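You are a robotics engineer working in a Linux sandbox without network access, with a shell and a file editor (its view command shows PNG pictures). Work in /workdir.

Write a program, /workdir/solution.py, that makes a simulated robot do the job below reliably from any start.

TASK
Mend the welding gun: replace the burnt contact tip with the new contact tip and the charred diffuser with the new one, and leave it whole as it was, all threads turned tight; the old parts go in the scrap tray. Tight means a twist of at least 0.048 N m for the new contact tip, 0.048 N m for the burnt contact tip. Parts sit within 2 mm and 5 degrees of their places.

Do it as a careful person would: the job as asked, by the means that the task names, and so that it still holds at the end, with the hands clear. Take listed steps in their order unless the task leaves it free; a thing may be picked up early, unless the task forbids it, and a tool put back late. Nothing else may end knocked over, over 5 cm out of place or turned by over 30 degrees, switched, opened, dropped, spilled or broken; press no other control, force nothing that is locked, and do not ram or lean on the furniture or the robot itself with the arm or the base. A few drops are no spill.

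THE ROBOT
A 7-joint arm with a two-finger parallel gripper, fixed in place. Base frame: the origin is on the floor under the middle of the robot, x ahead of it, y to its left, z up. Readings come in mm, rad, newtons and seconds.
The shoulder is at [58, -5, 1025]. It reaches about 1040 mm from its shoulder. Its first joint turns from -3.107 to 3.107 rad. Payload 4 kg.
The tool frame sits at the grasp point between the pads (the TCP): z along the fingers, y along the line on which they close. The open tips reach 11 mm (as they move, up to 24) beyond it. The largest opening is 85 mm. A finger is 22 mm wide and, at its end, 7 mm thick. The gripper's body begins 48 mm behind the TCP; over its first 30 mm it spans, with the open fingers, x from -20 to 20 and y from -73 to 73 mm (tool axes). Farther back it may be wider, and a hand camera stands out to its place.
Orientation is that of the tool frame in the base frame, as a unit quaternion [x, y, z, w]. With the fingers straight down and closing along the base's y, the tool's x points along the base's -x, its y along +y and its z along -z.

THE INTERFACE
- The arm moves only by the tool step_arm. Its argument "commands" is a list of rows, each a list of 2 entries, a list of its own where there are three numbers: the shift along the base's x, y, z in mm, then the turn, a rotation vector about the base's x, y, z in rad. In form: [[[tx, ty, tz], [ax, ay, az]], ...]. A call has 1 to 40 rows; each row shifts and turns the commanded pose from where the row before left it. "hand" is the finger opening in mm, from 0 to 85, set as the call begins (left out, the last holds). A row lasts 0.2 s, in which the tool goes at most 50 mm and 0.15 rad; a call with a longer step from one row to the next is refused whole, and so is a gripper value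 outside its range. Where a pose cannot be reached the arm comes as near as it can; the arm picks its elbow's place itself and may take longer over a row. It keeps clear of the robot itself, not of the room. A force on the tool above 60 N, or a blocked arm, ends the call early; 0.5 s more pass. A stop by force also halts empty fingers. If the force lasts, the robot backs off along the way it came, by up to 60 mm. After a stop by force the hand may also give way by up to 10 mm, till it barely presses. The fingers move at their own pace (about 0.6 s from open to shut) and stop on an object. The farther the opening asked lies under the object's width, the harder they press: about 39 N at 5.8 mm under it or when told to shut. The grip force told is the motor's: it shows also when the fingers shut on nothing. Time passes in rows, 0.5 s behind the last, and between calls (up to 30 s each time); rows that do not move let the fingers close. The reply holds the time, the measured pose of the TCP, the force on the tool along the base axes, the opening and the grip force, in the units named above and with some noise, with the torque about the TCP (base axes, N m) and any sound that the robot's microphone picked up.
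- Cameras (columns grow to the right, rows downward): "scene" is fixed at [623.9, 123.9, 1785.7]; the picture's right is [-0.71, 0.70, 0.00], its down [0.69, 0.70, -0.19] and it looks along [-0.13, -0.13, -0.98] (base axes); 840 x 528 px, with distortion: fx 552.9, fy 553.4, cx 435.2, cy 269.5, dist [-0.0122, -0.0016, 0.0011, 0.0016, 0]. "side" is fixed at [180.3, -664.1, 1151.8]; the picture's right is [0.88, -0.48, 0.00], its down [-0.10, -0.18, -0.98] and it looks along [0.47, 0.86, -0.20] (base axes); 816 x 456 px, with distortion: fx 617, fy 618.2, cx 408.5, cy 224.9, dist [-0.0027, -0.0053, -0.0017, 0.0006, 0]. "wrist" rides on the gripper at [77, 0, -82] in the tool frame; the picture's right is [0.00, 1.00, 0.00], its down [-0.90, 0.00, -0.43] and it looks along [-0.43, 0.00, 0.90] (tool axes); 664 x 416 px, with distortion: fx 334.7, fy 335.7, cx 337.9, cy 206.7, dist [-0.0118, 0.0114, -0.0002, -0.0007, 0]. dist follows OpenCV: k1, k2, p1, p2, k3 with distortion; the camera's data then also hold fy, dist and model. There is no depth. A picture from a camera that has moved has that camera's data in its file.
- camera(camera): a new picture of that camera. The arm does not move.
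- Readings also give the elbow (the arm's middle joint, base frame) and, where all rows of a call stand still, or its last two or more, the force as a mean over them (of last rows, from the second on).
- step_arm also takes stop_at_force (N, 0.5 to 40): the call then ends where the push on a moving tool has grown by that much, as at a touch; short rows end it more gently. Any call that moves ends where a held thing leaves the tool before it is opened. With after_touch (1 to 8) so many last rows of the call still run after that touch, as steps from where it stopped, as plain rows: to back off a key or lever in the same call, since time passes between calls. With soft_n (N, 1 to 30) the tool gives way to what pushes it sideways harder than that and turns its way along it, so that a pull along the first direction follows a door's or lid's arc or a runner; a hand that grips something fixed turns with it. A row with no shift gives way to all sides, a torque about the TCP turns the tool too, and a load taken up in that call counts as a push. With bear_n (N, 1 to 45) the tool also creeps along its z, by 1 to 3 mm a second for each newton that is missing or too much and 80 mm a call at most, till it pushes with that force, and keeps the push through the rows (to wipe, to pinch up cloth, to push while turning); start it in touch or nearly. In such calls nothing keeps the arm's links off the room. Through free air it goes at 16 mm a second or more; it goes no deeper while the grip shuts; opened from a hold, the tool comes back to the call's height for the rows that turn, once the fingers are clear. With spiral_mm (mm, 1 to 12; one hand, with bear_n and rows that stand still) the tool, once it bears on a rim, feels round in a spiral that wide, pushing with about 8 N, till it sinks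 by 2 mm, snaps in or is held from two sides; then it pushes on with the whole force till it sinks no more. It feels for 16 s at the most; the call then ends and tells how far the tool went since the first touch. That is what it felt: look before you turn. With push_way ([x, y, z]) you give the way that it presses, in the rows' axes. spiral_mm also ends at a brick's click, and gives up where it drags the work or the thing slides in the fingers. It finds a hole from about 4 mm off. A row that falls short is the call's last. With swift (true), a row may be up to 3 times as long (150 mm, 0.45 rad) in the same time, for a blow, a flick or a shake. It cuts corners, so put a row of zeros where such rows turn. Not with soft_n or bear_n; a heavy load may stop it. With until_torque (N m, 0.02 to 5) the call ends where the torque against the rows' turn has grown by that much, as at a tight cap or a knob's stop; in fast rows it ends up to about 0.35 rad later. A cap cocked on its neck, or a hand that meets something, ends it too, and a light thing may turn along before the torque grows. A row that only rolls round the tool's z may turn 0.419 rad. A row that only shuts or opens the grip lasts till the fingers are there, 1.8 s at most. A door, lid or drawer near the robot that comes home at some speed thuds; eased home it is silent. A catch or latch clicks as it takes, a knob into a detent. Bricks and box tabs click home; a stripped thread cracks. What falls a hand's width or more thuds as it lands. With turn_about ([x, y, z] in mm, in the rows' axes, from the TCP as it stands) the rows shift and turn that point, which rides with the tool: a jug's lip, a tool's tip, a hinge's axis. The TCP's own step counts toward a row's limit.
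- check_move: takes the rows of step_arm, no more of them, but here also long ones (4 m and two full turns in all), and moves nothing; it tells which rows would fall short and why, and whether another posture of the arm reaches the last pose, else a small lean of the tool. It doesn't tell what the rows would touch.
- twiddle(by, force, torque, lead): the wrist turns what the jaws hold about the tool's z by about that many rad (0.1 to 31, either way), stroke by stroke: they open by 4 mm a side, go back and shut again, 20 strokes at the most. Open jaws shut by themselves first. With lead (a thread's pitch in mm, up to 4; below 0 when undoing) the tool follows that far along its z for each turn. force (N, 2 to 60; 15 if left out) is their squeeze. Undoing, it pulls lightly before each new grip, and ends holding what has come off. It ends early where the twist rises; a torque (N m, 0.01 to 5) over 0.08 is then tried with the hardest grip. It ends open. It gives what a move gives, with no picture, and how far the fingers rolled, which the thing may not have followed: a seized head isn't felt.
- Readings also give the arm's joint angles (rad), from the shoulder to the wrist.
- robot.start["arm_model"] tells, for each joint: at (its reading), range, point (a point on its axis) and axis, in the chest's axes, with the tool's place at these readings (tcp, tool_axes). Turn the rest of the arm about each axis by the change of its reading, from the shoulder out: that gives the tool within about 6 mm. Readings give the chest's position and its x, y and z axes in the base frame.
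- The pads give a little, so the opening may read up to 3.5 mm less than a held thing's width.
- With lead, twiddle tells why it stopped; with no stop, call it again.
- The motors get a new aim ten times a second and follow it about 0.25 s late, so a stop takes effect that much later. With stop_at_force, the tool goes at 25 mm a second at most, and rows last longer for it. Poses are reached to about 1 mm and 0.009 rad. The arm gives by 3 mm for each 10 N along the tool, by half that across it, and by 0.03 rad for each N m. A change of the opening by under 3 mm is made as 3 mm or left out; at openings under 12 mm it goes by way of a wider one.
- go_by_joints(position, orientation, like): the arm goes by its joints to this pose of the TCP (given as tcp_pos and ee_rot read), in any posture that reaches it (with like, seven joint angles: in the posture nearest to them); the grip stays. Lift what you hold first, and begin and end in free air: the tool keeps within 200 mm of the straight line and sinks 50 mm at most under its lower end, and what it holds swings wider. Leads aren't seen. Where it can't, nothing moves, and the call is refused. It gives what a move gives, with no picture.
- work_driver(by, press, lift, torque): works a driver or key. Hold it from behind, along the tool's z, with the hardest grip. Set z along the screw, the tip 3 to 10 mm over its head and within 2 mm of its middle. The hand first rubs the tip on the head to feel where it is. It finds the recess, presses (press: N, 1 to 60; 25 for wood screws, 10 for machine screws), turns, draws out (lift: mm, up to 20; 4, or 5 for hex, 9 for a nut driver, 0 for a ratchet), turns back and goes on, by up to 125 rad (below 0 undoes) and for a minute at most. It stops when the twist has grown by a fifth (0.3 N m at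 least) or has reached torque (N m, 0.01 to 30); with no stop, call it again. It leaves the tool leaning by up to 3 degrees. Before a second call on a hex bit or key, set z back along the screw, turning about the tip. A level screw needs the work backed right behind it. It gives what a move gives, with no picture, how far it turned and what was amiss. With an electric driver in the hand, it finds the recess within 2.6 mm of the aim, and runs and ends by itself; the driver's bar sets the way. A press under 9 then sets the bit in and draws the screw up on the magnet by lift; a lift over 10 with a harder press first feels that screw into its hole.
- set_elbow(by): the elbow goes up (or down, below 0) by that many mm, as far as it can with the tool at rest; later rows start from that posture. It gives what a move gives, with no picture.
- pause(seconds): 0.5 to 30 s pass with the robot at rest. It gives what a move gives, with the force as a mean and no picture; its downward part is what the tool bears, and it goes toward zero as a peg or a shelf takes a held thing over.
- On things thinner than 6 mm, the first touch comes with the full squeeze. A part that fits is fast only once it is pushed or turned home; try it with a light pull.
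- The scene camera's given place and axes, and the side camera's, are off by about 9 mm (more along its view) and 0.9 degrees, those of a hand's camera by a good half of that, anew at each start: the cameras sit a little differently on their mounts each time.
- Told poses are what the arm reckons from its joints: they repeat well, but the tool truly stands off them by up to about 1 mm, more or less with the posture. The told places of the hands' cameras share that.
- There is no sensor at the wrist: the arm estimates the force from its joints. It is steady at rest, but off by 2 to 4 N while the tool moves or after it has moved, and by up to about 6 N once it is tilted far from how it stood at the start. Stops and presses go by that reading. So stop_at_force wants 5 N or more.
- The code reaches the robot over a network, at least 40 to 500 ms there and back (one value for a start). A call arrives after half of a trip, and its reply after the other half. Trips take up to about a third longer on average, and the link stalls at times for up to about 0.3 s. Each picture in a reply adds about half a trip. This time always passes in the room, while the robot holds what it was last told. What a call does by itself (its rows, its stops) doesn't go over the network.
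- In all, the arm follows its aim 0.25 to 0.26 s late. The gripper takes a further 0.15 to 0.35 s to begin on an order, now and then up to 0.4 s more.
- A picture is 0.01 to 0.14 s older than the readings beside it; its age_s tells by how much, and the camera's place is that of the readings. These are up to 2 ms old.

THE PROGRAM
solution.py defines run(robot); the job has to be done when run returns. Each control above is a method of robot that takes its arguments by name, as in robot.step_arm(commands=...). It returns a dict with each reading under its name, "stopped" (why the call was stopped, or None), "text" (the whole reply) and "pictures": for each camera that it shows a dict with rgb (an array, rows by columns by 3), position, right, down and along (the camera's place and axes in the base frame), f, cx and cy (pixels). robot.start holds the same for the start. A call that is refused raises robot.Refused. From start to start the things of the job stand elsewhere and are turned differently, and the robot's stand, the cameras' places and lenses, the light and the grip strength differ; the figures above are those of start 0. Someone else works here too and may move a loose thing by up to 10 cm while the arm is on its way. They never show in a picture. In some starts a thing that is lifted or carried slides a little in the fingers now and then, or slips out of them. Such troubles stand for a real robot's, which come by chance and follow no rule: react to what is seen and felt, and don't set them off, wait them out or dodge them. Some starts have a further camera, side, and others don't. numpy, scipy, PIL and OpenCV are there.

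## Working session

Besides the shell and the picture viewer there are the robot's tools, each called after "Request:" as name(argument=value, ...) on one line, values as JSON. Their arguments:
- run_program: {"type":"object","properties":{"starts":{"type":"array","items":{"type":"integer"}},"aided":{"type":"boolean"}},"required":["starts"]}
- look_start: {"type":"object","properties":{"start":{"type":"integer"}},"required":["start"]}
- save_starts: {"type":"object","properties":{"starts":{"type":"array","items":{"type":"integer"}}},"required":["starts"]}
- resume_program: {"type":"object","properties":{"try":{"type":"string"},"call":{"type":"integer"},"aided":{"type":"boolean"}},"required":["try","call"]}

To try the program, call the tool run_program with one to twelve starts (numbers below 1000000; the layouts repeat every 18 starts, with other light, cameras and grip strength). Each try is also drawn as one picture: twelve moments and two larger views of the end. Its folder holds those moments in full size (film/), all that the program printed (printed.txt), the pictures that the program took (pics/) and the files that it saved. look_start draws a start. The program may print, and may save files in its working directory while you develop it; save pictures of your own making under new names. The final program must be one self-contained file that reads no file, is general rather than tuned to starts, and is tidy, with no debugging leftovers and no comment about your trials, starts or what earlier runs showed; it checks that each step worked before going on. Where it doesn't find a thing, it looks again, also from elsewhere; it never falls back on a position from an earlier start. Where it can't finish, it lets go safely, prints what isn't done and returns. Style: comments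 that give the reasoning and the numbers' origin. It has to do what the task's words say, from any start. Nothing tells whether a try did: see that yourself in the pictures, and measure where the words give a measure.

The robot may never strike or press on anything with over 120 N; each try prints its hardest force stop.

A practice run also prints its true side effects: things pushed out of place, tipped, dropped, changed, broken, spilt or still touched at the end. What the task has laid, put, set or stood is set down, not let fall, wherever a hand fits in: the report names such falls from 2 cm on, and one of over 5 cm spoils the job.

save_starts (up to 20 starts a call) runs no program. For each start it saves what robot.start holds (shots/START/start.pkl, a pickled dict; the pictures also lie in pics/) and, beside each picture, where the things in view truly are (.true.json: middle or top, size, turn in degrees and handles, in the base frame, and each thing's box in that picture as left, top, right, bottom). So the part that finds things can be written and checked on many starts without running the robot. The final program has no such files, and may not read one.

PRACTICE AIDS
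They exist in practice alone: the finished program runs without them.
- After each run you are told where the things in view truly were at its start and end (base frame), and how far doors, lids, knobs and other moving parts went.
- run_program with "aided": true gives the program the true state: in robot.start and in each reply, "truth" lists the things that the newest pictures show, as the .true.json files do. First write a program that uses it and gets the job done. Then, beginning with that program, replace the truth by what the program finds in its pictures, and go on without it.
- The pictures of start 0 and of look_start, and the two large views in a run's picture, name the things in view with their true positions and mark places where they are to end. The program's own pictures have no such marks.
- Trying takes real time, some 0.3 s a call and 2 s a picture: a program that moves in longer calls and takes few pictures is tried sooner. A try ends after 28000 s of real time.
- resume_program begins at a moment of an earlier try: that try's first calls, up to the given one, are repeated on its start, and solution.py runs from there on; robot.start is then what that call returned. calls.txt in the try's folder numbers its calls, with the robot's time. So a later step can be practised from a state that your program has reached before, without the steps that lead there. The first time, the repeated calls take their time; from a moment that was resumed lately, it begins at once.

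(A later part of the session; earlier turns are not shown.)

```bash
cd /workdir && sed -n 1,420p solution.py
```

```text
"""Mend the welding gun: swap its contact tip and its diffuser.

The nozzle is pulled off and stood on the bench, the burnt tip is unscrewed and
the charred diffuser lifted off, both into the scrap tray. The new diffuser goes
on, the new tip is stood in its bore and screwed tight, and the nozzle is pressed
home. Everything is found with the hand's camera, which is calibrated first.

Lengths are in mm, angles in degrees unless a name or comment says otherwise.
"""
import collections
import contextlib
import functools
import itertools
import math
from dataclasses import dataclass

import cv2
import numpy as np
from scipy.ndimage import distance_transform_edt, label, maximum_filter, minimum_filter
from scipy.optimize import least_squares, minimize
from scipy.spatial.transform import Rotation

UP = np.array([0.0, 0.0, 1.0])


class Trouble(Exception):
    """A step that can't be done; the text says what is amiss."""


# ---------------------------------------------------------------- the things

@dataclass(frozen=True)
class Part:
    """A turned part, measured in close pictures. Its axis runs from foot to head."""
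    name: str
    profile: tuple   # (height above the foot, radius) along the outside
    bores: tuple     # radius of the opening in the foot and in the head, 0 for none
    hold: float      # the height at which it is gripped
    seat: float      # how far its foot stands over the bench when it is home on the gun
    travel: float    # how far it has to rise from there to be free of the gun
    started: float   # up to how far over its seat it is properly on, if not yet home
    home: float      # and up to how far over it a part that is home may be measured
    bare_foot: float   # how much of its foot the fingers must leave free to put it on
    tints: tuple     # its colours, in the terms of View.tint
    spread: tuple    # how far light and sheen move them
    sure: float = 0.3    # the score from which a close look is believed; look-alikes reach 2/3 of it
    holes: float = 0.0   # height of a ring of holes, where only that tells head from foot

    @property
    def length(self):
        return self.profile[-1][0]

    @property
    def radius(self):
        return max(r for _, r in self.profile)

    def likeness(self, tints):
        """From 0 to 1, how much each of these tints looks like the part."""
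        away = [(((tints - np.float32(t)) / np.float32(self.spread)) ** 2).sum(-1) for t in self.tints]
        return np.exp(-0.5 * np.min(away, 0))


TIP = dict(profile=((0, 3), (8, 3), (8, 6), (30, 6), (33.5, 4.8), (36, 2.8)),
           bores=(0, 0), hold=22, seat=134, travel=8, started=7, home=3.2, bare_foot=6.5)
SLEEVE = dict(profile=((0, 9.5), (22, 9.5)),
              bores=(7, 7), hold=11, seat=118, travel=24, started=4, home=2, bare_foot=-12)
# The bright tip's second tint is the one it has standing, when it mirrors the bench.
NEW_TIP = Part("new contact tip", **TIP, tints=((.58, -.3, -.25), (.42, -.44, -.8)), spread=(.2, .16, .6))
OLD_TIP = Part("burnt contact tip", **TIP, tints=((.26, .09, -1.45),), spread=(.17, .09, .5))
# The diffusers' further tints are those in the hand's shade, lying face up, and in the red tray.
NEW_DIFFUSER = Part("new diffuser", **SLEEVE, holes=13.7,
                    tints=((.135, .07, .15), (.12, .015, -.3), (.165, .1, .55)), spread=(.05, .06, .45))
OLD_DIFFUSER = Part("charred diffuser", **SLEEVE,
                    tints=((.34, -.08, -.85), (.4, -.01, -1.3)), spread=(.14, .1, .55))
# The nozzle is dull metal: it mirrors the bench where it stands and the ceiling where it lies.
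NOZZLE = Part("gas nozzle", profile=((0, 12.5), (52, 12.5), (76, 10.5)),
              bores=(10, 8), hold=40, seat=96, travel=74, started=18, home=2, bare_foot=0,
              tints=((.025, -.09, -.55), (.09, -.055, -.45), (.2, -.005, -.35),
                     (.2, .045, .05), (.17, .085, .5)), spread=(.05, .045, .25), sure=0.25)

THREAD_PITCH = 1.25
TRAY_SIZE, TRAY_WALL, TRAY_FLOOR = (150, 110), 28, 4
BLOCK_SIZE, BLOCK_HEIGHT = (99, 36), 14     # the wooden block that is bolted to the bench


@dataclass
class Pose:
    """Where a part is: its middle and the unit vector from its foot to its head."""
    middle: np.ndarray
    axis: np.ndarray
    score: float = 0.0

    @property
    def standing(self):
        return abs(self.axis[2]) > 0.7

    def at(self, part, height):
        """The point of the part's axis at that height above its foot."""
        return self.middle + (height - part.length / 2) * self.axis


def unit(v):
    return v / max(np.linalg.norm(v), 1e-9)


def heading(angle):
    return np.array([math.cos(math.radians(angle)), math.sin(math.radians(angle)), 0.0])


def bearing(v):
    return math.degrees(math.atan2(v[1], v[0]))


# ------------------------------------------------------------------ the hand

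def fingertip(opening):
    """How far the tips lie beyond the TCP: they swing on 57 mm links."""
    return math.sqrt(57.15 ** 2 - (opening / 2 - 4.9) ** 2) - 32.6


def finger_boxes(opening):
    """Pads, finger backs and knuckles as (x, y, z) ranges in the tool frame."""
    y, z = opening / 2, fingertip(opening)
    boxes = [((-11, 11), (y, y + 7), (z - 38, z)),
             ((-8, 8), (y, y + 12), (z - 45, z - 6)),
             ((-18, 18), (y, y + 32), (z - 62, z - 36))]
    return boxes + [(x, (-b, -a), z) for x, (a, b), z in boxes]


# --------------------------------------------------------------------- seeing

GREY = (.14, .11)      # the tint of white and grey things


def log_colour(rgb):
    """log red/green, log blue/green and log brightness: gain and cast only shift these."""
    c = np.log(cv2.GaussianBlur(rgb.astype(np.float32), (0, 0), 0.7) + 4)
    return np.dstack([c[..., 0] - c[..., 1], c[..., 2] - c[..., 1], c.mean(2)])


def sample(image, px):
    """The image's values at pixel positions px[..., 2], zero outside of it."""
    count = px.size // 2
    grid = np.zeros((count // 256 + 1, 256, 2), np.float32)   # remap wants a picture-like map
    grid.reshape(-1, 2)[:count] = px.reshape(-1, 2)
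    values = cv2.remap(image, grid, None, cv2.INTER_LINEAR)
    return values.reshape(grid.size // 2, -1)[:count].reshape(px.shape[:-1] + image.shape[2:])


class View:
    """A picture of the hand's camera with the pose of the tool that took it."""

    LENS_AT = np.array([77.0, 0.0, -82.0])   # the camera's nominal place on the tool

    def __init__(self, picture, tcp, tool, opening):
        self.colour = log_colour(picture["rgb"])
        self.glare = self.colour[..., 2] > math.log(248)
        self.tcp, self.tool, self.opening = tcp, tool, opening
        self.lens = np.array([[picture["f"], 0, picture["cx"]],
                              [0, picture.get("fy", picture["f"]), picture["cy"]], [0, 0, 1]])
        self.dist = np.array(picture.get("dist", np.zeros(5)), float)
        self.told_axes = Rotation.from_matrix(np.column_stack(
            [picture["right"], picture["down"], picture["along"]])).as_matrix()
        self.mount(np.zeros(6))

    def mount(self, error):
        """Take account of the mount's error: a shift in tool axes, a turn (rad) in its own."""
        self.eye = self.tcp + self.tool @ (self.LENS_AT + error[:3])
        self.axes = self.told_axes @ Rotation.from_rotvec(error[3:]).as_matrix()

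    def develop(self, error, bench_colour):
        """Work out the tint (colour less the bench's) and which pixels the fingers leave."""
        self.mount(error)
        self.tint = self.colour - bench_colour.astype(np.float32)
        self.tint[self.glare, :2] = GREY     # the camera's cast is lost where it is dazzled
        self.clear = np.ones(self.tint.shape[:2], np.float32)
        for box in finger_boxes(self.opening):
            corners = self.tcp + np.array(list(itertools.product(*box))) @ self.tool.T
            cv2.fillConvexPoly(self.clear, cv2.convexHull(self.project(corners).astype(np.int32)), 0)
        self.clear = cv2.erode(self.clear, np.ones((7, 7)))
        return self

    def usable(self, in_hand):
        """1 where a part can show: between the pads too, if they are holding it."""
        return np.ones_like(self.clear) if in_hand else self.clear

    def project(self, points):
        c = (points - self.eye) @ self.axes
        depth = np.maximum(c[..., 2], 1.0)
        # Far outside the picture the distortion's polynomial would fold points back in.
        x, y = np.clip(c[..., 0] / depth, -2, 2), np.clip(c[..., 1] / depth, -2, 2)
        k1, k2, p1, p2, k3 = self.dist
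        r = x * x + y * y
        g = 1 + r * (k1 + r * (k2 + r * k3))
        u = x * g + 2 * p1 * x * y + p2 * (r + 2 * x * x)
        v = y * g + 2 * p2 * x * y + p1 * (r + 2 * y * y)
        return np.stack([u * self.lens[0, 0] + self.lens[0, 2],
                         v * self.lens[1, 1] + self.lens[1, 2]], -1)

    def bench(self):
        """1 where the green top shows; the cuts lie half way to grey and to the nozzle's olive."""
        red, blue, light = cv2.split(cv2.blur(self.tint, (3, 3)))
        return ((red < .075) & (red - blue < .085) & (blue < .1) & (light > -1.0)).astype(np.float32)

    def backdrop(self):
        """1 on all that a part may lie on: the top, the tray and the gun's bluish plate."""
        red, blue, _ = cv2.split(cv2.blur(self.tint, (3, 3)))
        return np.maximum.reduce([self.bench(), self.red(), np.float32(blue - red > .05)])

    def red(self):
        """1 on the red of the tray and the gun's handle; copper and wood lack its blue."""
        red, blue, _ = cv2.split(self.tint)
        return ((red > .4) & (blue > -.02)).astype(np.float32)


def bench_colour(views):
    """The median of the greenish pixels: the top's two ratios sum to -.3, grey's to 0."""
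    colours = np.concatenate([v.colour[::4, ::4].reshape(-1, 3) for v in views])
    green = colours[colours[:, 0] + colours[:, 1] < -.16]
    if len(green) < 0.05 * len(colours):
        raise Trouble("no bench in view")
    return np.median(green, 0)


# ---------------------------------------------------------------- calibration

class Matches:
    """Spots that two pictures share; the two rays of each must meet."""

    def __init__(self, views):
        self.views = views
        spots = [self.spots(v) for v in views]
        rows = []
        for i, j in itertools.combinations(range(len(views)), 2):
            (px, rays_i, looks_i), (_, rays_j, looks_j) = spots[i], spots[j]
            for best, second in cv2.BFMatcher().knnMatch(looks_i, looks_j, k=2):
                if best.distance < 0.8 * second.distance:
                    a, b = best.queryIdx, best.trainIdx
                    rows.append((i, j, px[a], rays_i[a], rays_j[b]))
        self.columns = [np.array(c) for c in zip(*rows)]
        # The told mount is good to some 10 mm at the bench: wider misses are mismatches.
        _, miss, depths, sine = self.meet(np.zeros(6))
        keep = (np.abs(miss) < 12) & (depths.min(0) > 150) & (depths.max(0) < 900) & (sine > .15)
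        self.columns = [c[keep] for c in self.columns]

    @staticmethod
    def spots(view):
        """SIFT spots, with the contrast evened out so that the bench's mottle counts too."""
        light = view.colour[..., 2]
        even = 128 + 110 * np.tanh((light - cv2.GaussianBlur(light, (0, 0), 12)) / 0.2)
        sift = cv2.SIFT_create(1500, contrastThreshold=0.015, enable_precise_upscale=True)
        keys, looks = sift.detectAndCompute(even.astype(np.uint8), None)
        px = np.array([k.pt for k in keys])
        flat = cv2.undistortPoints(px[:, None], view.lens, view.dist)[:, 0]
        return px, np.column_stack([flat, np.ones(len(flat))]), looks

    def meet(self, error):
        """Per match: the point, the rays' miss in pixels, both depths, their angle's sine."""
        for view in self.views:
            view.mount(error)
        i, j, _, a, b = self.columns
        axes = np.array([v.axes for v in self.views])
        eyes = np.array([v.eye for v in self.views])
        a, b = np.einsum("nij,nj->ni", axes[i], a), np.einsum("nij,nj->ni", axes[j], b)
        base, normal = eyes[j] - eyes[i], np.cross(a, b)
        sine = np.linalg.norm(normal, axis=1) + 1e-9
        depths = np.array([(np.cross(base, ray) * normal).sum(1) for ray in (b, a)]) / sine ** 2
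        miss = (base * normal).sum(1) / sine * self.views[0].lens[0, 0] / np.hypot(*depths)
        return eyes[i] + depths[0][:, None] * a, miss, depths, sine


def shift_by_pads(views, error):
    """Refine the camera's place on the bright side faces of the wide open pads.

    Far spots fix the camera's turn well but its place only to 2 mm. The pads stand
    still in the mean of the pictures, and grips are aimed relative to them.
    """
    light = np.mean([v.colour[..., 2] for v in views], 0)
    inside, outside = [], []
    for side in (-1, 1):
        # The face lies at x = 11, |y| from 43.8 to 48.8, and ends at z = -26.3.
        edges = [((43.8, z), (.3, 0)) for z in np.linspace(-24.3, 3.7, 20)]
        edges += [((48.8, z), (-.3, 0)) for z in np.linspace(-24.3, -2.3, 20)]
        edges += [((y, -26.3), (0, .3)) for y in np.linspace(44.5, 48.1, 14)]
        for (y, z), (dy, dz) in edges:
            inside.append((11, side * (y + dy), z + dz))
            outside.append((11, side * (y - dy), z - dz))
    view = views[0]
    view.mount(error)

    def contrast(shifts):
        shifts = np.atleast_2d(shifts)[:, None]
        bright, dark = (sample(light, view.project(view.tcp + (np.array(p) - shifts) @ view.tool.T))
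                        for p in (inside, outside))
        return np.tanh((bright - dark) / 0.4).mean(1)

    shifts = np.array(list(itertools.product(np.arange(-4.8, 4.9, 0.4), repeat=3)))
    shift, cost = polish(lambda s: -contrast(s)[0], shifts[contrast(shifts).argmax()], [.3] * 3)
    return shift if cost < -0.4 else np.zeros(3)


def polish(cost, start, steps):
    """The nearby minimum of cost and its value; steps are the first steps taken."""
    simplex = np.asarray(start, float) + np.vstack([np.zeros(len(steps)), np.diag(steps)])
    best = minimize(cost, start, method="Nelder-Mead",
                    options=dict(initial_simplex=simplex, xatol=0.03, fatol=1e-3, maxfev=250))
    return best.x, best.fun


def calibrate(views):
    """The mount's error, the bench's colour and its rough height, from a sweep of views."""
    colour, matches = bench_colour(views), Matches(views)
    if len(matches.columns[0]) < 60:
        raise Trouble("too little in view to calibrate the camera")
    error = np.zeros(6)
    for scale in (3, 1, 0.5):
        error = least_squares(lambda e: matches.meet(e)[1], error, loss="cauchy", f_scale=scale,
                              x_scale=[1, 1, 1, .003, .003, .003]).x
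    for _ in range(2):
        error[:3] += shift_by_pads(views, error)
        error[3:] = least_squares(lambda turn: matches.meet(np.r_[error[:3], turn])[1], error[3:],
                                  loss="cauchy", f_scale=0.5, x_scale=.003).x
    points, miss, _, _ = matches.meet(error)
    first, _, px, _, _ = matches.columns
    on_bench = np.zeros(len(px), bool)
    for i, view in enumerate(views):
        green = view.develop(error, colour).bench()
        on_bench[first == i] = sample(green, px[first == i]) > 0.5
    heights = points[on_bench & (np.abs(miss) < 1.5), 2]
    if len(heights) < 10:
        raise Trouble("the bench's height can't be made out")
    crowd = (np.abs(heights[:, None] - heights) < 3).sum(1)
    return error, colour, np.median(heights[np.abs(heights - heights[crowd.argmax()]) < 4])


# ------------------------------------------------------------- fitting a part

def outline(part, pose, eye):
    """The edges of a part as seen from eye: points, and the outward direction at each."""
    foot = pose.at(part, 0)
    eye_height = (eye - foot) @ pose.axis
    toward = eye - foot - eye_height * pose.axis
    eye_off = np.linalg.norm(toward)
    toward = unit(toward)
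    h, r = np.array([(0, 0), *part.profile, (part.length, 0)], float).T
    dh, dr = np.diff(h), np.diff(r)
    # Each face, the two ends among them, is turned to the eye within this angle of its side.
    graze = np.arccos(((dh * r[:-1] + dr * (eye_height - h[:-1])) / (dh * eye_off + 1e-9)).clip(-1, 1))
    rows = []     # height, radius, angle round the axis (rad), and 1 on a ring

    def spread(start, end, length):
        count = max(round(length / 2.4), 1)      # a point every 2.4 mm
        return [start + (end - start) * (k + .5) / count for k in range(count)]

    def ring(height, radius, first, last):
        if (last - first) * radius > 1:
            rows.extend((height, radius, a, 1) for a in spread(first, last, (last - first) * radius))

    for i in range(len(dh)):
        if dh[i] and 0 < graze[i] < math.pi:
            rows += [(h[i] + t * dh[i], r[i] + t * dr[i], graze[i], 0) for t in spread(0, 1, dh[i])]
        if i and dr[i - 1] * dh[i] >= dh[i - 1] * dr[i]:
            # A sharp rim shows wherever a face of it does, a soft bend only against the background.
            first, last = sorted(graze[i - 1:i + 1])
            ring(h[i], r[i], first if dh[i] and dh[i - 1] else 0, last)
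    ring(0, part.bores[0], 0, graze[0])
    ring(part.length, part.bores[1], 0, graze[-1])
    heights, radii, angles, on_ring = np.vstack([rows, np.multiply(rows, [1, 1, -1, 1])]).T
    radial = np.cos(angles)[:, None] * toward + np.sin(angles)[:, None] * np.cross(pose.axis, toward)
    points = foot + heights[:, None] * pose.axis + radii[:, None] * radial
    normals = np.cross(np.where(on_ring[:, None], np.cross(pose.axis, radial), pose.axis), points - eye)
    # Seen from the head's side, a tip's shoulder hides some of its thread.
    shoulder = h[r.argmax()]
    share = (shoulder - heights) / np.maximum(eye_height - heights, 1e-6)
    passing = np.linalg.norm(points + share[:, None] * (eye - points) - pose.at(part, shoulder), axis=1)
    shown = (share <= 0) | (share > 1) | (passing > part.radius)
    return points[shown], (normals / np.linalg.norm(normals, axis=1, keepdims=True))[shown]


def edge_score(part, pose, views, shifts=np.zeros((1, 3)), reach=1.0, in_hand=False):
    """From 0 to 1, how clearly the part's outline shows, for each shift of its pose.

    Colours are compared `reach` pixels to either side of the outline.
    """
    total, count = np.zeros(len(shifts)), np.zeros(len(shifts))
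    for view in views:
        points, normals = outline(part, pose, view.eye)
        step = normals * reach * ((points - view.eye) @ view.axes[:, 2:]) / view.lens[0, 0]
        points = points + shifts[:, None]
        a, b = view.project(points + step), view.project(points - step)
        usable = view.usable(in_hand)
        seen = np.minimum(sample(usable, a), sample(usable, b)) > 0.99
        # Colour ratios change about half as much across an edge as brightness does.
        jump = np.linalg.norm((sample(view.tint, a) - sample(view.tint, b)) * (2, 2, 1), axis=-1)
        total += (seen * jump / (jump + 0.3)).sum(1) / seen.shape[1]
        count += seen.mean(1)
    # An outline that only a few of the views show counts for less.
    return total / np.maximum(count, 0.7 * math.sqrt(len(views) or 1))


def skin(part, pose, eye, heights, angles):
    """Points on a part's side: a row for each height, angles counted from the eye's side."""
    toward = unit(np.cross(pose.axis, np.cross(eye - pose.middle, pose.axis)))
    angles = np.radians(angles)[:, None]
    radial = np.cos(angles) * toward + np.sin(angles) * np.cross(pose.axis, toward)
    heights = np.asarray(heights, float)[:, None, None]
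    radii = np.interp(heights, *zip(*part.profile))
    return pose.at(part, heights) + radii * radial


def skin_tints(part, pose, views, in_hand=False):
    """The tints seen on the side of the part, where no finger is in the way."""
    tints = [np.zeros((0, 3))]
    for view in views:
        heights = np.linspace(.25, .85, 7) * part.length
        px = view.project(skin(part, pose, view.eye, heights, [-40, -20, 0, 20, 40]))
        tints.append(sample(view.tint, px)[sample(view.usable(in_hand), px) > .99])
    return np.concatenate(tints)
```

Request:
run_program(starts=[1020,1021,1022,1023,1024,1025,1026,1027,1028,1029,1030,1031])

```text
start 1020: the program ran to its end; ended at 911 s after 328 calls; force stops 0; side effects: none; picture: runs/038_start1020/film.png
truly, at the start (base frame, mm): new diffuser middle [761.0, 10.0, 751.0], turned -59.0 degrees; new contact tip middle [602.0, -111.0, 746.0], turned 87.0 degrees; gas nozzle middle [680.0, 150.0, 874.0], turned -90.0 degrees; burnt contact tip middle [680.0, 150.0, 892.0], turned -90.0 degrees; scrap tray top [573.0, 365.0, 744.0], turned -123.0 degrees
truly, at the end (base frame, mm): new diffuser middle [680.0, 150.0, 869.0], turned -12.0 degrees; new contact tip middle [680.0, 150.0, 892.0], turned 127.0 degrees; gas nozzle middle [680.0, 150.0, 874.0], turned -90.0 degrees; burnt contact tip middle [591.0, 383.0, 762.0], turned -168.0 degrees; charred diffuser middle [555.0, 339.0, 755.0], turned -59.0 degrees; scrap tray top [573.0, 365.0, 744.0], turned -123.0 degrees; scrap tray middle [573.0, 365.0, 754.0], turned -123.0 degrees
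The gun is mended and the old parts are in the scrap tray.

start 1021: the program ran to its end; ended at 775 s after 293 calls; force stops 0; side effects: none; picture: runs/038_start1021/film.png
truly, at the start (base frame, mm): new diffuser middle [528.0, 148.0, 751.0], turned 56.0 degrees; new contact tip middle [769.0, -55.0, 746.0], turned -116.0 degrees; gas nozzle middle [630.0, 50.0, 874.0], turned -90.0 degrees; burnt contact tip middle [630.0, 50.0, 892.0], turned -90.0 degrees; scrap tray top [479.0, 304.0, 744.0], turned -108.0 degrees; scrap tray middle [479.0, 304.0, 754.0], turned -108.0 degrees
truly, at the end (base frame, mm): new diffuser middle [630.0, 50.0, 869.0], turned 57.0 degrees; new contact tip middle [630.0, 50.0, 892.0], turned 107.0 degrees; gas nozzle middle [630.0, 50.0, 874.0], turned -89.0 degrees; burnt contact tip middle [490.0, 327.0, 762.0], turned -168.0 degrees; charred diffuser middle [493.0, 290.0, 755.0], turned -46.0 degrees; scrap tray top [479.0, 304.0, 744.0], turned -108.0 degrees; scrap tray middle [479.0, 304.0, 754.0], turned -108.0 degrees
The gun is mended and the old parts are in the scrap tray.

start 1022: the program ran to its end; ended at 856 s after 358 calls; force stops 0; side effects: none; picture: runs/038_start1022/film.png
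truly, at the start (base frame, mm): new diffuser middle [637.0, -198.0, 751.0], turned -133.0 degrees; new contact tip middle [470.0, -39.0, 746.0], turned -18.0 degrees; gas nozzle middle [580.0, 50.0, 874.0], turned -90.0 degrees; burnt contact tip middle [580.0, 50.0, 892.0], turned -90.0 degrees; scrap tray top [465.0, 211.0, 744.0], turned -105.0 degrees; scrap tray middle [465.0, 211.0, 754.0], turned -105.0 degrees
truly, at the end (base frame, mm): new diffuser middle [580.0, 50.0, 869.0], turned 13.0 degrees; new contact tip middle [580.0, 50.0, 892.0], turned -89.0 degrees; gas nozzle middle [580.0, 50.0, 874.0], turned -88.0 degrees; burnt contact tip middle [474.0, 233.0, 762.0], turned -152.0 degrees; charred diffuser middle [459.0, 184.0, 755.0], turned -75.0 degrees; scrap tray top [465.0, 211.0, 744.0], turned -105.0 degrees; scrap tray middle [465.0, 211.0, 754.0], turned -105.0 degrees; leaflet middle [798.0, 81.0, 873.0], turned -95.0 degrees
The gun is mended and the old parts are in the scrap tray.

start 1023: the program ran to its end; ended at 771 s after 296 calls; force stops 0; side effects: none; picture: runs/038_start1023/film.png
truly, at the start (base frame, mm): new diffuser middle [526.0, -38.0, 751.0], turned -9.0 degrees; new contact tip middle [458.0, 129.0, 746.0], turned 18.0 degrees; gas nozzle middle [580.0, 150.0, 874.0], turned -90.0 degrees; burnt contact tip middle [580.0, 150.0, 892.0], turned -90.0 degrees; scrap tray top [432.0, 285.0, 744.0], turned -67.0 degrees; scrap tray middle [432.0, 285.0, 754.0], turned -67.0 degrees
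truly, at the end (base frame, mm): new diffuser middle [580.0, 150.0, 869.0], turned -8.0 degrees; new contact tip middle [580.0, 150.0, 892.0], turned 73.0 degrees; gas nozzle middle [580.0, 150.0, 874.0], turned -89.0 degrees; charred diffuser middle [442.0, 258.0, 755.0], turned -60.0 degrees; scrap tray top [432.0, 285.0, 744.0], turned -67.0 degrees; scrap tray middle [432.0, 285.0, 754.0], turned -67.0 degrees
The gun is mended and the old parts are in the scrap tray.

start 1024: the program ran to its end; ended at 728 s after 271 calls; force stops 0; side effects: none; picture: runs/038_start1024/film.png
truly, at the start (base frame, mm): new diffuser middle [670.0, 158.0, 751.0], turned -145.0 degrees; new contact tip middle [630.0, -162.0, 746.0], turned 169.0 degrees; gas nozzle middle [580.0, 150.0, 874.0], turned -90.0 degrees; burnt contact tip middle [580.0, 150.0, 892.0], turned -90.0 degrees; scrap tray top [474.0, 418.0, 744.0], turned -54.0 degrees
truly, at the end (base frame, mm): new diffuser middle [580.0, 150.0, 869.0], turned -146.0 degrees; new contact tip middle [580.0, 150.0, 892.0], turned 130.0 degrees; gas nozzle middle [580.0, 150.0, 874.0], turned -88.0 degrees; burnt contact tip middle [457.0, 442.0, 762.0], turned -122.0 degrees; charred diffuser middle [492.0, 395.0, 755.0], turned -43.0 degrees; scrap tray top [474.0, 418.0, 744.0], turned -54.0 degrees; leaflet middle [862.0, 116.0, 873.0], turned -77.0 degrees
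The gun is mended and the old parts are in the scrap tray.

start 1025: the program ran to its end; ended at 790 s after 302 calls; force stops 0; side effects: none; picture: runs/038_start1025/film.png
truly, at the start (base frame, mm): new diffuser middle [548.0, 86.0, 751.0], turned 9.0 degrees; new contact tip middle [626.0, 142.0, 746.0], turned 176.0 degrees; gas nozzle middle [680.0, 150.0, 874.0], turned -90.0 degrees; burnt contact tip middle [680.0, 150.0, 892.0], turned -90.0 degrees; scrap tray top [563.0, 351.0, 744.0], turned -83.0 degrees
truly, at the end (base frame, mm): new diffuser middle [680.0, 150.0, 869.0], turned 6.0 degrees; new contact tip middle [680.0, 150.0, 892.0], turned -93.0 degrees; gas nozzle middle [680.0, 150.0, 874.0], turned -87.0 degrees; burnt contact tip middle [562.0, 381.0, 762.0], turned -122.0 degrees; charred diffuser middle [566.0, 324.0, 755.0], turned -90.0 degrees; scrap tray top [563.0, 351.0, 744.0], turned -83.0 degrees; scrap tray middle [563.0, 351.0, 754.0], turned -83.0 degrees
The gun is mended and the old parts are in the scrap tray.

start 1026: the program ran to its end; ended at 844 s after 319 calls; force stops 0; side effects: none; picture: runs/038_start1026/film.png
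truly, at the start (base frame, mm): new diffuser middle [745.0, 43.0, 751.0], turned 163.0 degrees; new contact tip middle [564.0, 83.0, 746.0], turned -168.0 degrees; gas nozzle middle [680.0, 100.0, 874.0], turned -90.0 degrees; burnt contact tip middle [680.0, 100.0, 892.0], turned -90.0 degrees; scrap tray top [536.0, 230.0, 744.0], turned -111.0 degrees; scrap tray middle [536.0, 230.0, 754.0], turned -111.0 degrees
truly, at the end (base frame, mm): new diffuser middle [680.0, 100.0, 869.0], turned 166.0 degrees; new contact tip middle [680.0, 100.0, 892.0], turned -67.0 degrees; gas nozzle middle [680.0, 100.0, 874.0], turned -87.0 degrees; burnt contact tip middle [545.0, 251.0, 762.0], turned 14.0 degrees; charred diffuser middle [522.0, 201.0, 755.0], turned -44.0 degrees; scrap tray top [536.0, 230.0, 744.0], turned -111.0 degrees; scrap tray middle [536.0, 230.0, 754.0], turned -111.0 degrees
The gun is mended and the old parts are in the scrap tray.

start 1027: the program ran to its end; ended at 729 s after 267 calls; force stops 0; side effects: none; picture: runs/038_start1027/film.png
truly, at the start (base frame, mm): new diffuser middle [469.0, 187.0, 751.0], turned -17.0 degrees; new contact tip middle [563.0, -20.0, 746.0], turned 77.0 degrees; gas nozzle middle [630.0, 150.0, 874.0], turned -90.0 degrees; burnt contact tip middle [630.0, 150.0, 892.0], turned -90.0 degrees; scrap tray top [473.0, 341.0, 744.0], turned -82.0 degrees
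truly, at the end (base frame, mm): new diffuser middle [630.0, 150.0, 869.0], turned -17.0 degrees; new contact tip middle [630.0, 150.0, 892.0], turned 121.0 degrees; gas nozzle middle [630.0, 150.0, 874.0], turned -79.0 degrees; burnt contact tip middle [466.0, 367.0, 762.0], turned -120.0 degrees; charred diffuser middle [474.0, 313.0, 755.0], turned -88.0 degrees; scrap tray top [473.0, 341.0, 744.0], turned -82.0 degrees; scrap tray middle [473.0, 341.0, 754.0], turned -82.0 degrees
The gun is mended and the old parts are in the scrap tray.

start 1028: the program ran to its end; ended at 746 s after 285 calls; force stops 0; side effects: none; picture: runs/038_start1028/film.png
truly, at the start (base frame, mm): new diffuser middle [578.0, 32.0, 751.0], turned -156.0 degrees; new contact tip middle [424.0, 119.0, 746.0], turned -176.0 degrees; gas nozzle middle [530.0, 100.0, 874.0], turned -90.0 degrees; burnt contact tip middle [530.0, 100.0, 892.0], turned -90.0 degrees; scrap tray top [391.0, 339.0, 744.0], turned -80.0 degrees
truly, at the end (base frame, mm): new diffuser middle [530.0, 100.0, 869.0], turned -156.0 degrees; new contact tip middle [530.0, 100.0, 892.0], turned -92.0 degrees; gas nozzle middle [530.0, 100.0, 874.0], turned -88.0 degrees; burnt contact tip middle [387.0, 367.0, 762.0], turned -134.0 degrees; charred diffuser middle [425.0, 321.0, 755.0], turned -90.0 degrees; scrap tray top [391.0, 339.0, 744.0], turned -80.0 degrees; leaflet middle [798.0, 165.0, 873.0], turned -96.0 degrees; scrap tray middle [391.0, 339.0, 754.0], turned -80.0 degrees
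The gun is mended and the old parts are in the scrap tray.

start 1029: the program ran to its end; ended at 788 s after 255 calls; force stops 0; side effects: none; picture: runs/038_start1029/film.png
truly, at the start (base frame, mm): new diffuser middle [618.0, -77.0, 751.0], turned -88.0 degrees; new contact tip middle [545.0, -10.0, 746.0], turned -74.0 degrees; gas nozzle middle [680.0, 200.0, 874.0], turned -90.0 degrees; burnt contact tip middle [680.0, 200.0, 892.0], turned -90.0 degrees; scrap tray top [564.0, 454.0, 744.0], turned -118.0 degrees
truly, at the end (base frame, mm): new diffuser middle [680.0, 200.0, 869.0], turned -87.0 degrees; new contact tip middle [680.0, 200.0, 892.0], turned 119.0 degrees; gas nozzle middle [680.0, 200.0, 874.0], turned -89.0 degrees; burnt contact tip middle [579.0, 474.0, 762.0], turned -167.0 degrees; charred diffuser middle [551.0, 430.0, 755.0], turned -91.0 degrees; scrap tray top [564.0, 454.0, 744.0], turned -118.0 degrees
The gun is mended and the old parts are in the scrap tray.

start 1030: the program ran to its end; ended at 730 s after 269 calls; force stops 0; side effects: none; picture: runs/038_start1030/film.png
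truly, at the start (base frame, mm): new diffuser middle [585.0, 191.0, 751.0], turned -30.0 degrees; new contact tip middle [722.0, 109.0, 746.0], turned -97.0 degrees; gas nozzle middle [680.0, 200.0, 874.0], turned -90.0 degrees; burnt contact tip middle [680.0, 200.0, 892.0], turned -90.0 degrees; scrap tray top [549.0, 457.0, 744.0], turned -70.0 degrees
truly, at the end (base frame, mm): new diffuser middle [680.0, 200.0, 869.0], turned -45.0 degrees; new contact tip middle [680.0, 200.0, 892.0], turned -88.0 degrees; gas nozzle middle [680.0, 200.0, 874.0], turned -92.0 degrees; burnt contact tip middle [538.0, 483.0, 762.0], turned -122.0 degrees; charred diffuser middle [554.0, 430.0, 755.0], turned -74.0 degrees; scrap tray top [549.0, 457.0, 744.0], turned -70.0 degrees
The gun is mended and the old parts are in the scrap tray.

start 1031: the program ran to its end; ended at 751 s after 263 calls; force stops 0; side effects: none; picture: runs/038_start1031/film.png
truly, at the start (base frame, mm): new diffuser middle [588.0, 121.0, 751.0], turned -69.0 degrees; new contact tip middle [559.0, 261.0, 746.0], turned 158.0 degrees; gas nozzle middle [630.0, 200.0, 874.0], turned -90.0 degrees; burnt contact tip middle [630.0, 200.0, 892.0], turned -90.0 degrees; scrap tray top [481.0, 454.0, 744.0], turned -94.0 degrees
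truly, at the end (base frame, mm): new diffuser middle [630.0, 200.0, 869.0], turned -69.0 degrees; new contact tip middle [630.0, 200.0, 892.0], turned -89.0 degrees; gas nozzle middle [630.0, 200.0, 874.0], turned -92.0 degrees; burnt contact tip middle [481.0, 478.0, 762.0], turned -121.0 degrees; charred diffuser middle [478.0, 427.0, 755.0], turned -90.0 degrees; scrap tray top [481.0, 454.0, 744.0], turned -94.0 degrees
The gun is mended and the old parts are in the scrap tray.
```

```bash
cd /workdir && sed -n 420,900p solution.py
```

```text
def scored(part, pose, views, in_hand=False):
    """The pose with a score from 0 to 1, which needs both the outline and the colour."""
    tints = skin_tints(part, pose, views, in_hand)
    colour = part.likeness(tints).mean() if len(tints) else 0
    edges = edge_score(part, pose, views, in_hand=in_hand)[0]
    return Pose(pose.middle, pose.axis, edges * math.sqrt(colour))


def hole_depth(part, pose, views):
    """How much darker than their surroundings the spots are where the holes should be."""
    depths = []
    for view in views:
        heights = part.holes + np.array([-2.5, 0, 2.5])
        px = view.project(skin(part, pose, view.eye, heights, np.arange(-48, 49, 4)))
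        if sample(view.clear, px).min() > .99:
            below, ring, above = sample(view.tint, px)[..., 2]
            depths.append((np.minimum(below, above) - ring).max())
    return np.mean(depths or [0])


def refine(part, rough, views, span=4.5, rises=(0,), turns=(0, -7, 7)):
    """The best fitting pose within span of a rough one, near one of these rises and turns."""
    steps = np.arange(-span, span + .1, 1.5)
    shifts = np.array(list(itertools.product(steps, steps, rises)))

    def posed(x):
        axis = rough.axis if rough.standing else heading(bearing(rough.axis) + x[3])
        return Pose(rough.middle + x[:3], axis)

    turns = [0] if rough.standing else turns
    coarse = np.array([edge_score(part, posed(np.r_[0, 0, 0, t]), views, shifts, 1.5) for t in turns])
    turn, shift = np.unravel_index(coarse.argmax(), coarse.shape)
    start = np.r_[shifts[shift], turns[turn]]
    free = np.diag([.5, .5, .5, 2])[[True, True, len(rises) > 1, not rough.standing]]
    x, _ = polish(lambda x: -edge_score(part, posed(start + x @ free), views)[0],
                  np.zeros(len(free)), np.ones(len(free)))
    return scored(part, posed(start + x @ free), views)


def either_way(part, rough, views):
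    """As refine, for a part that was found by its colour and may be the other way round."""
    # A lying diffuser is nearly square from above, so its colour says nothing of its turn.
    turns = range(-90, 90, 12) if part.length < 3 * part.radius else (0, -7, 7)
    one = refine(part, rough, views, span=1.5 * (part.length // 6 + 1), turns=turns)
    other = refine(part, Pose(one.middle, -one.axis), views, span=6)
    if part.holes:
        # A standing part is taken as upright unless the holes speak clearly against it.
        lead = 0.05 if one.standing else 0
        return one if hole_depth(part, one, views) + lead > hole_depth(part, other, views) else other
    return one if one.score + 0.01 * one.standing > other.score else other


def fit_in_hand(part, expected, view):
    """A held part's pose in the tool frame. Between flat pads it can only slide and pivot."""
    def posed(dx, dz, turn):
        axis = Rotation.from_euler("y", turn, degrees=True).apply(expected.axis)
        return Pose(expected.at(part, part.hold) + [dx, 0, dz] - (part.hold - part.length / 2) * axis, axis)

    def seen(pose):
        return Pose(view.tcp + view.tool @ pose.middle, view.tool @ pose.axis)

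    def doubt(dx, dz, turn):
        # One picture shows distance poorly, so a slide has to be borne out by the outline.
        return 0.012 * np.sqrt(0.5 + dx ** 2 + dz ** 2 + (turn / 3) ** 2)

    dx, dz = np.array(list(itertools.product(np.arange(-9, 9.1, 1.0), repeat=2))).T
    shifts = np.column_stack([dx, 0 * dx, dz]) @ view.tool.T
    turns = np.arange(-24, 25, 3)
    coarse = np.array([edge_score(part, seen(posed(0, 0, t)), [view], shifts, 2.0, True) - doubt(dx, dz, t)
                       for t in turns])
    turn, shift = np.unravel_index(coarse.argmax(), coarse.shape)
    x, _ = polish(lambda x: doubt(*x) - edge_score(part, seen(posed(*x)), [view], in_hand=True)[0],
                  [dx[shift], dz[shift], turns[turn]], [.4, .4, 1])
    pose = posed(*x)
    return Pose(pose.middle, pose.axis, scored(part, seen(pose), [view], True).score)


# ------------------------------------------------------- the bench from above

CELL = 2.0
CORNER = np.array([250.0, -600.0])      # the grid covers all that the arm reaches ahead of it
GRID = CORNER + CELL * np.indices((400, 650)).transpose(1, 2, 0)


def cells(points):
    """The grid indices under these points."""
    index = np.rint((np.asarray(points)[..., :2] - CORNER) / CELL).astype(int)
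    return index[..., 0].clip(0, GRID.shape[0] - 1), index[..., 1].clip(0, GRID.shape[1] - 1)


def widened(heights, margin):
    """The heights with every thing wider by a margin, or narrower if that is below 0."""
    return (maximum_filter if margin > 0 else minimum_filter)(heights, 2 * round(abs(margin) / CELL) + 1)


def sunk(points, heights):
    """How far the worst of these points lies under the heights."""
    return (heights[cells(points)] - points[:, 2]).max()


def outside(points, middle, angle, size):
    """How far points lie outside of a turned rectangle; below 0 inside."""
    offset = points[..., :2] - middle[:2]
    return np.maximum(np.abs(offset @ heading(angle)[:2]) - size[0] / 2,
                      np.abs(offset @ heading(angle + 90)[:2]) - size[1] / 2)


def depth_into(mask):
    """How far each cell lies behind the mask's near edge, which may be turned by 20 degrees."""
    depth = np.zeros(mask.shape)
    for row in range(1, len(mask)):
        depth[row] = mask[row] * (CELL + maximum_filter(depth[row - 1], 1 if row % 3 else 3))
    return depth


def from_above(views, images, height):
    """For each cell at that height, the images' sum and the number of views that see it."""
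    points = np.dstack([GRID, np.full(GRID.shape[:2], height)])
    sums = sum(sample(np.dstack([image * view.clear, view.clear]), view.project(points))
               for view, image in zip(views, images))
    return sums[..., 0], sums[..., 1]


def best_boxes(values, size, angles, area, count):
    """Places in area where a rectangle stands out most: (contrast, middle, angle) for each."""
    band = 3 + size[1] / 6
    reach = int((math.hypot(*size) / 2 + 2 * band) / CELL)
    offsets = CELL * (np.indices((2 * reach + 1,) * 2).transpose(1, 2, 0) - reach)
    contrasts = []
    for angle in angles:
        out = outside(offsets, np.zeros(2), angle, size)
        inside, ring = out < 0, (out > 1) & (out < 1 + band)
        contrasts.append(cv2.filter2D(values, -1, inside / inside.sum() - ring / ring.sum()))
    best, which = np.max(contrasts, 0) * area, np.argmax(contrasts, 0)
    peaks = np.argwhere((best == maximum_filter(best, int(size[0] / CELL))) & (best > 0.04))
    peaks = sorted(map(tuple, peaks), key=lambda cell: -best[cell])[:count]
    return [(best[cell], GRID[cell], angles[which[cell]]) for cell in peaks]


def rough_poses(part, views, level, area, lying=True):
    """Where the views agree on the part's colour and size, standing or lying at that level."""
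    # Being unlike the backdrop helps where shade or glare spoil a part's own colour.
    images = [np.maximum(part.likeness(view.tint), 0.4 * (1 - view.backdrop())) for view in views]

    def agreed(height):
        total, count = from_above(views, images, level + height)
        return total / np.maximum(count, 1.5)

    width = 2 * part.radius
    upright = np.mean([agreed(share * part.length) for share in (.3, .5, .7)], 0)
    poses = [Pose(np.r_[xy, level + part.length / 2], UP)
             for _, xy, _ in best_boxes(upright, (.85 * width, .85 * width), [0], area, 5)]
    if lying:
        flat = best_boxes(agreed(part.radius), (.9 * part.length, width), range(0, 180, 12), area, 5)
        poses += [Pose(np.r_[xy, level + part.radius], heading(angle)) for _, xy, angle in flat]
    return poses


class Bench:
    """What is known of the bench: its level, where it is bare, and how high things stand."""

    def __init__(self, views, level):
        self.level = level
        self.gun = self.tray = self.block = None      # each (position, heading) once it is found
        self.parts = {}                  # where each part was last seen or left
        self.bare = np.zeros(GRID.shape[:2], bool)
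        self.top = np.zeros(GRID.shape[:2], bool)
        self.covered = np.ones(GRID.shape[:2], bool)     # by the things that are there to stay
        self.overlook(views)

    def overlook(self, views):
        """Take in views from high up. From near, the leaflet's shaded print looks like the top."""
        self.update(views)
        # Something narrow that is new is a fallen part, even if it touches the leaflet.
        new = ~self.bare & ~self.covered
        self.covered = ~self.bare & (self.covered | widened(widened(new, -20), 20))

    def update(self, views):
        """A cell is bare if any view shows it so, since tall things hide the top behind them."""
        votes, count = from_above(views, [view.bench() for view in views], self.level)
        self.bare = (votes > 0.5) | (self.bare & (count < 1.5))
        if self.tray and self.bare[outside(GRID, *self.tray, TRAY_SIZE) < -5].mean() > 0.1:
            self.tray = None      # it has been moved
        patches, _ = label((votes > 0.6 * count) & (count > 1.5) | self.top)
        if patches.any():
            largest = np.argwhere(patches == np.bincount(patches[patches > 0]).argmax())
            hull = cv2.convexHull(largest[:, ::-1].astype(np.int32))
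            self.top = cv2.fillConvexPoly(self.top.astype(np.uint8), hull, 1).astype(bool)

    def find_gun(self, nozzle):
        """The gun's plate runs from under the nozzle, 200 mm along its handle."""
        strip = np.array(list(itertools.product(range(40, 200, 5), range(-33, 34, 3))))
        covered = [1 - self.bare[cells(nozzle + strip @ [heading(a), heading(a + 90)])].mean()
                   for a in range(360)]
        self.gun = np.r_[nozzle[:2], self.level], int(np.argmax(covered))

    def find_tray(self, views):
        """Look for the tray; its score is the share of red in its outline, less that round it."""
        total, count = from_above(views, [view.red() for view in views], self.level + TRAY_WALL / 2)
        found = best_boxes(total / np.maximum(count, 1), TRAY_SIZE, range(0, 180, 5), self.top, 1)
        for score, middle, angle in found:
            # With a part of it out of view, the outline would fit in more ways than one.
            if score > 0.6 and (count[outside(GRID, middle, angle, TRAY_SIZE) < 12] > 0.5).mean() > 0.9:
                self.tray = np.r_[middle, self.level], angle
                return True
        return False

    def find_block(self):
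        """A part that slips may land on the block. Its outline scores 0.8, those of other things 0.6."""
        found = best_boxes(np.float32(self.covered), BLOCK_SIZE, range(0, 180, 3), self.top, 1)
        self.block = next(((middle, angle) for score, middle, angle in found if score > 0.68), None)

    def seat(self, part):
        return Pose(self.gun[0] + (part.seat + part.length / 2) * UP, UP)

    def on_gun(self, pose):
        offset = pose.middle - self.gun[0]
        return np.hypot(*offset[:2]) < 30 and offset[2] > NOZZLE.seat

    def gap(self, part, pose):
        """How far a part has still to go down to its seat."""
        return pose.middle[2] - self.seat(part).middle[2] if self.on_gun(pose) else math.inf

    def in_tray(self, pose):
        low = pose.middle[2] < self.level + TRAY_WALL
        return low and outside(pose.middle, *self.tray, TRAY_SIZE) < -5

    def along_gun(self, start, end, width):
        """The cells of a strip along the gun, counted from its nozzle."""
        position, angle = self.gun
        return outside(GRID, position + heading(angle) * (start + end) / 2, angle, (end - start, width)) < 0

    def floors(self):
        """The height of what a part may rest on: the top, the gun's 8 mm plate, the block, the tray."""
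        heights = np.where(self.along_gun(-31, 207, 72), 8.0, 0.0)
        if self.block:
            heights[outside(GRID, *self.block, BLOCK_SIZE) < 2] = BLOCK_HEIGHT
        if self.tray:
            heights[outside(GRID, *self.tray, TRAY_SIZE) < 2] = TRAY_FLOOR
        return heights

    def footprint(self, part, pose, margin):
        size = (2 * part.radius if pose.standing else part.length, 2 * part.radius)
        if pose.standing:
            return np.linalg.norm(GRID - pose.middle[:2], axis=2) < part.radius + margin
        return outside(GRID, pose.middle, bearing(pose.axis), size) < margin

    def heights(self, without=None, torch=True, neck=True):
        """How high things reach in each cell, but for one part and perhaps the gun's torch and neck."""
        heights = self.floors()
        if self.block:
            heights[outside(GRID, *self.block, (12, 12)) < 0] += 5      # the head of its bolt
        if self.tray:
            heights[np.abs(outside(GRID, *self.tray, TRAY_SIZE) + 2) < 5] = TRAY_WALL
        # The gun slopes down from its neck to its cable, as measured in side views.
        strips = [(52, 135, 54, 74), (135, 212, 54, 62), (212, 240, 32, 34)] + neck * [(-13, 52, 26, 84)]
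        for start, end, width, height in strips:
            heights[self.along_gun(start, end, width)] = height
        # Between the robot and the top's edge is only air.
        unknown = (heights == 0) & (GRID[..., 0] > np.percentile(GRID[self.top, 0], 2))
        strange, covered = unknown & ~self.bare, unknown & self.covered
        loose = [(part, pose) for part, pose in self.parts.items() if not self.on_gun(pose)]
        for part, pose in loose:
            # Two views leave a small hidden patch round a part.
            strange &= ~self.footprint(part, pose, 2 + part.radius / 2)
        # Strange things count as 30 mm high, but for specks, which are stains or shadows.
        heights[widened(widened(strange, -2), 2)] = 30
        # Wide ones count as the leaflet, which leans back at 62 degrees and has sheer sides.
        wide = widened(widened(covered, -30), 40) & covered
        heights[wide] = (1.9 * depth_into(wide))[wide].clip(0, 280)
        for part, pose in loose:
            if part != without:
                top = pose.middle[2] - self.level + (part.length / 2 if pose.standing else part.radius)
                under = self.footprint(part, pose, 1)
                heights[under] = np.maximum(heights[under], top)
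        if torch:
            heights[self.footprint(NOZZLE, self.seat(NOZZLE), 1)] = NOZZLE.seat + NOZZLE.length + 8
        return self.level + heights

    def hides(self, point, eye, heights):
        """Whether the tray's wall or something taller stands between a part and an eye."""
        if self.tray:
            foot = np.r_[point[:2], self.level]
            rim = foot + (eye - foot) * (TRAY_WALL + 10) / (eye - foot)[2]
            if outside(foot, *self.tray, TRAY_SIZE) * outside(rim, *self.tray, TRAY_SIZE) < 0:
                return True
        return sunk(point + np.arange(45, 150, 5)[:, None] * unit(eye - point), heights) > 0

    def search(self, part, views, near=None):
        """The part's likely poses on the bench or on what stands there, the best first."""
        # The old parts look much like each other, the top's dark edge and the straps on the gun.
        possible = widened(self.top, -12) & ~self.along_gun(52, 240, 52)
        for other, there in self.parts.items():
            if other != part and there.score > other.sure and not self.on_gun(there):
                possible &= ~self.footprint(other, there, 3)
        # The leaflet, which has the parts' pictures on it, is told by its rise and left out.
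        tall = self.heights(without=part, torch=False) > self.level + 90
        area = possible & (CELL * distance_transform_edt(~tall) > 50)
        area &= np.linalg.norm(GRID, axis=2) < 920      # beyond this no grip reaches
        if near is not None:
            area &= np.linalg.norm(GRID - near[:2], axis=2) < 130
        # Each level that a part may rest on is searched by itself, a little beyond its edge.
        floors, poses = self.floors(), []
        for floor in np.unique(floors[area]):
            borne = possible & widened(floors == floor, 4)
            fits = [either_way(part, rough, views)
                    for rough in rough_poses(part, views, self.level + floor, area & borne)]
            poses += [pose for pose in fits if borne[cells(pose.middle)]]
        return sorted(poses, key=lambda pose: -pose.score)

    def free_spot(self, part, near):
        """The nearest place to put a part that has room for the hand all round."""
        open_top = self.top & self.bare & (self.heights(without=part) <= self.level)
        room = CELL * distance_transform_edt(open_top)
        # Room counts up to 100 mm, which is as far as the camera sticks out from the hand.
        merit = 10 * room.clip(0, 100) - np.linalg.norm(GRID - near[:2], axis=2)
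        merit -= 3 * (np.linalg.norm(GRID, axis=2) - 680).clip(0)    # well within reach
        return np.r_[GRID[np.unravel_index(merit.argmax(), merit.shape)], self.level]


# -------------------------------------------------------------------- the arm

STILL = [[0, 0, 0], [0, 0, 0]]
WIDE = 85


class Slip(Exception):
    """The part is not in the fingers, or not where it was seen: it has to be found anew."""


@dataclass
class Stance:
    """A pose of the tool, with its fingers closing level.

    The camera is on the side opposite to yaw. Pitch leans the fingers away from the
    camera's side, so -90 is a level hand with the camera on top. Yaw is not wrapped:
    the last joint can't turn round and round.
    """
    position: np.ndarray
    yaw: float
    pitch: float = 0.0

    def tool(self):
        ahead = heading(self.yaw)
        cos, sin, _ = heading(self.pitch)
        return np.column_stack([-cos * ahead - sin * UP, heading(self.yaw + 90), sin * ahead - cos * UP])

    @classmethod
    def putting(cls, in_tool, at, yaw, pitch):
        """The stance that brings a point of the tool frame to a point of the room."""
        return cls(at - cls(at, yaw, pitch).tool @ in_tool, yaw, pitch)

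    def raised(self, by):
        return Stance(self.position + by * UP, self.yaw, self.pitch)

    def place(self, points):
        return self.position + points @ self.tool.T

    def in_room(self, held):
        return Pose(self.place(held.middle), self.tool @ held.axis)

    def in_hand(self, pose):
        """A part's pose in the tool frame once the pads have centred it between them."""
        flat = np.array([1, 0, 1])
        return Pose((pose.middle - self.position) @ self.tool * flat, unit(pose.axis @ self.tool * flat))


def lean(held):
    """How far a held part's head is turned from the wrist toward the camera's side.

    Pitching the tool by as much the other way stands the part upright.
    """
    return math.degrees(math.atan2(held.axis[0], -held.axis[2]))


def exposed_foot(part, held):
    """How much of a held part's foot reaches out beyond the pads."""
    corners = np.array([[x, 0, fingertip(2 * part.radius)] for x in (-11, 11)])
    return ((corners - held.at(part, 0)) @ held.axis).min()


def hanging(part, held, opening):
    """About where a held part is now. If the pads have closed in, it has slid down to its taper."""
    if opening > 2 * part.radius - 1.2:      # on the full width they read 0.4 mm less at most
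        return held
    taper = max(height for height, radius in part.profile if radius == part.radius)
    slide = (taper + part.length) / 2 - exposed_foot(part, held)
    return Pose(held.middle - slide * held.axis, held.axis)


def wrap(angle):
    return (angle + 180) % 360 - 180


def line(corners, pace=1.0):
    """Stances along these corners, a row apart; the full pace is 150 mm or 35 degrees a second."""
    way = [corners[0]]
    for a, b in zip(corners, corners[1:]):
        shift, yaw, pitch = b.position - a.position, b.yaw - a.yaw, b.pitch - a.pitch
        count = max(math.ceil(max(np.linalg.norm(shift) / 30, math.hypot(yaw, pitch) / 7) / pace), 1)
        way += [Stance(a.position + t * shift, a.yaw + t * yaw, a.pitch + t * pitch)
                for t in np.arange(1, count + 1) / count]
    return way


class Arm:
    """The robot's calls, with the newest readings and what the fingers hold."""

    def __init__(self, robot):
        self.robot, self.reading = robot, robot.start
        self.shoulder = np.array(robot.start["chest position"]) + [60, 0, 0]
        self.part = self.held = None     # the part in the fingers, its pose in the tool frame
        self.meant_yaw = 0.0

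    @property
    def position(self):
        return np.array(self.reading["tcp_pos"], float)

    @property
    def tool(self):
        return Rotation.from_quat(self.reading["ee_rot"]).as_matrix()

    @property
    def opening(self):
        return self.reading["gripper_width"]

    @property
    def stance(self):
        tool = self.tool
        yaw = bearing(tool[:, 1]) - 90
        pitch = math.degrees(math.atan2(tool[:, 2] @ heading(yaw), -tool[2, 2]))
        # With the fingers about straight down, the last joint tells the whole turns.
        wound = self.middle_yaw(self.position) + math.degrees(self.reading["joint angles"][6])
        near = wound if abs(pitch) < 10 else self.meant_yaw
        return Stance(self.position, near + wrap(yaw - near), pitch)

    @property
    def flipped(self):
        """Whether the forearm has rolled over, so that the wrist bends the other way."""
        joints = self.reading["joint angles"]
        return abs(joints[4]) > math.pi / 2 and joints[5] < 0

    def middle_yaw(self, position):
        """The yaw at which the last joint is in the middle of its range."""
        return bearing(position - self.shoulder) + 180

    def reaches(self, stance, spare=7):
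        """The wrist, 310 mm behind the TCP, gets 735 mm from the shoulder at the most."""
        return 300 < np.linalg.norm(stance.position - 310 * stance.tool[:, 2] - self.shoulder) < 735 - spare

    def call(self, control, **arguments):
        self.reading = getattr(self.robot, control)(**arguments)
        if "left the tool" in self.reading["text"] or (self.part and self.opening < self.part.radius):
            self.part = self.held = None
            raise Slip
        return self.reading

    def rows(self, way):
        """Rows from the measured pose on, so that no error of an earlier move is kept."""
        rows, position, tool = [], self.position, self.tool
        for stance in way:
            turn = Rotation.from_matrix(stance.tool @ tool.T).as_rotvec()
            rows.append([(stance.position - position).tolist(), turn.tolist()])
            position, tool = stance.position, stance.tool
        return rows

    def can_follow(self, way):
        if not all(self.reaches(stance, spare=2) for stance in way):
            return False
        coarse = way[::-1][::len(way) // 40 + 1][::-1]
        return "fall short" not in self.robot.check_move(commands=self.rows(coarse))["text"]

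    def follow(self, way):
        """Go along stances through free air. A call turns less than half a turn."""
        for first in range(0, len(way), 24):
            stretch = way[first:first + 24]
            self.meant_yaw = stretch[len(stretch) // 2].yaw
            self.call("step_arm", commands=self.rows(stretch) + [STILL])
            self.meant_yaw = stretch[-1].yaw
```

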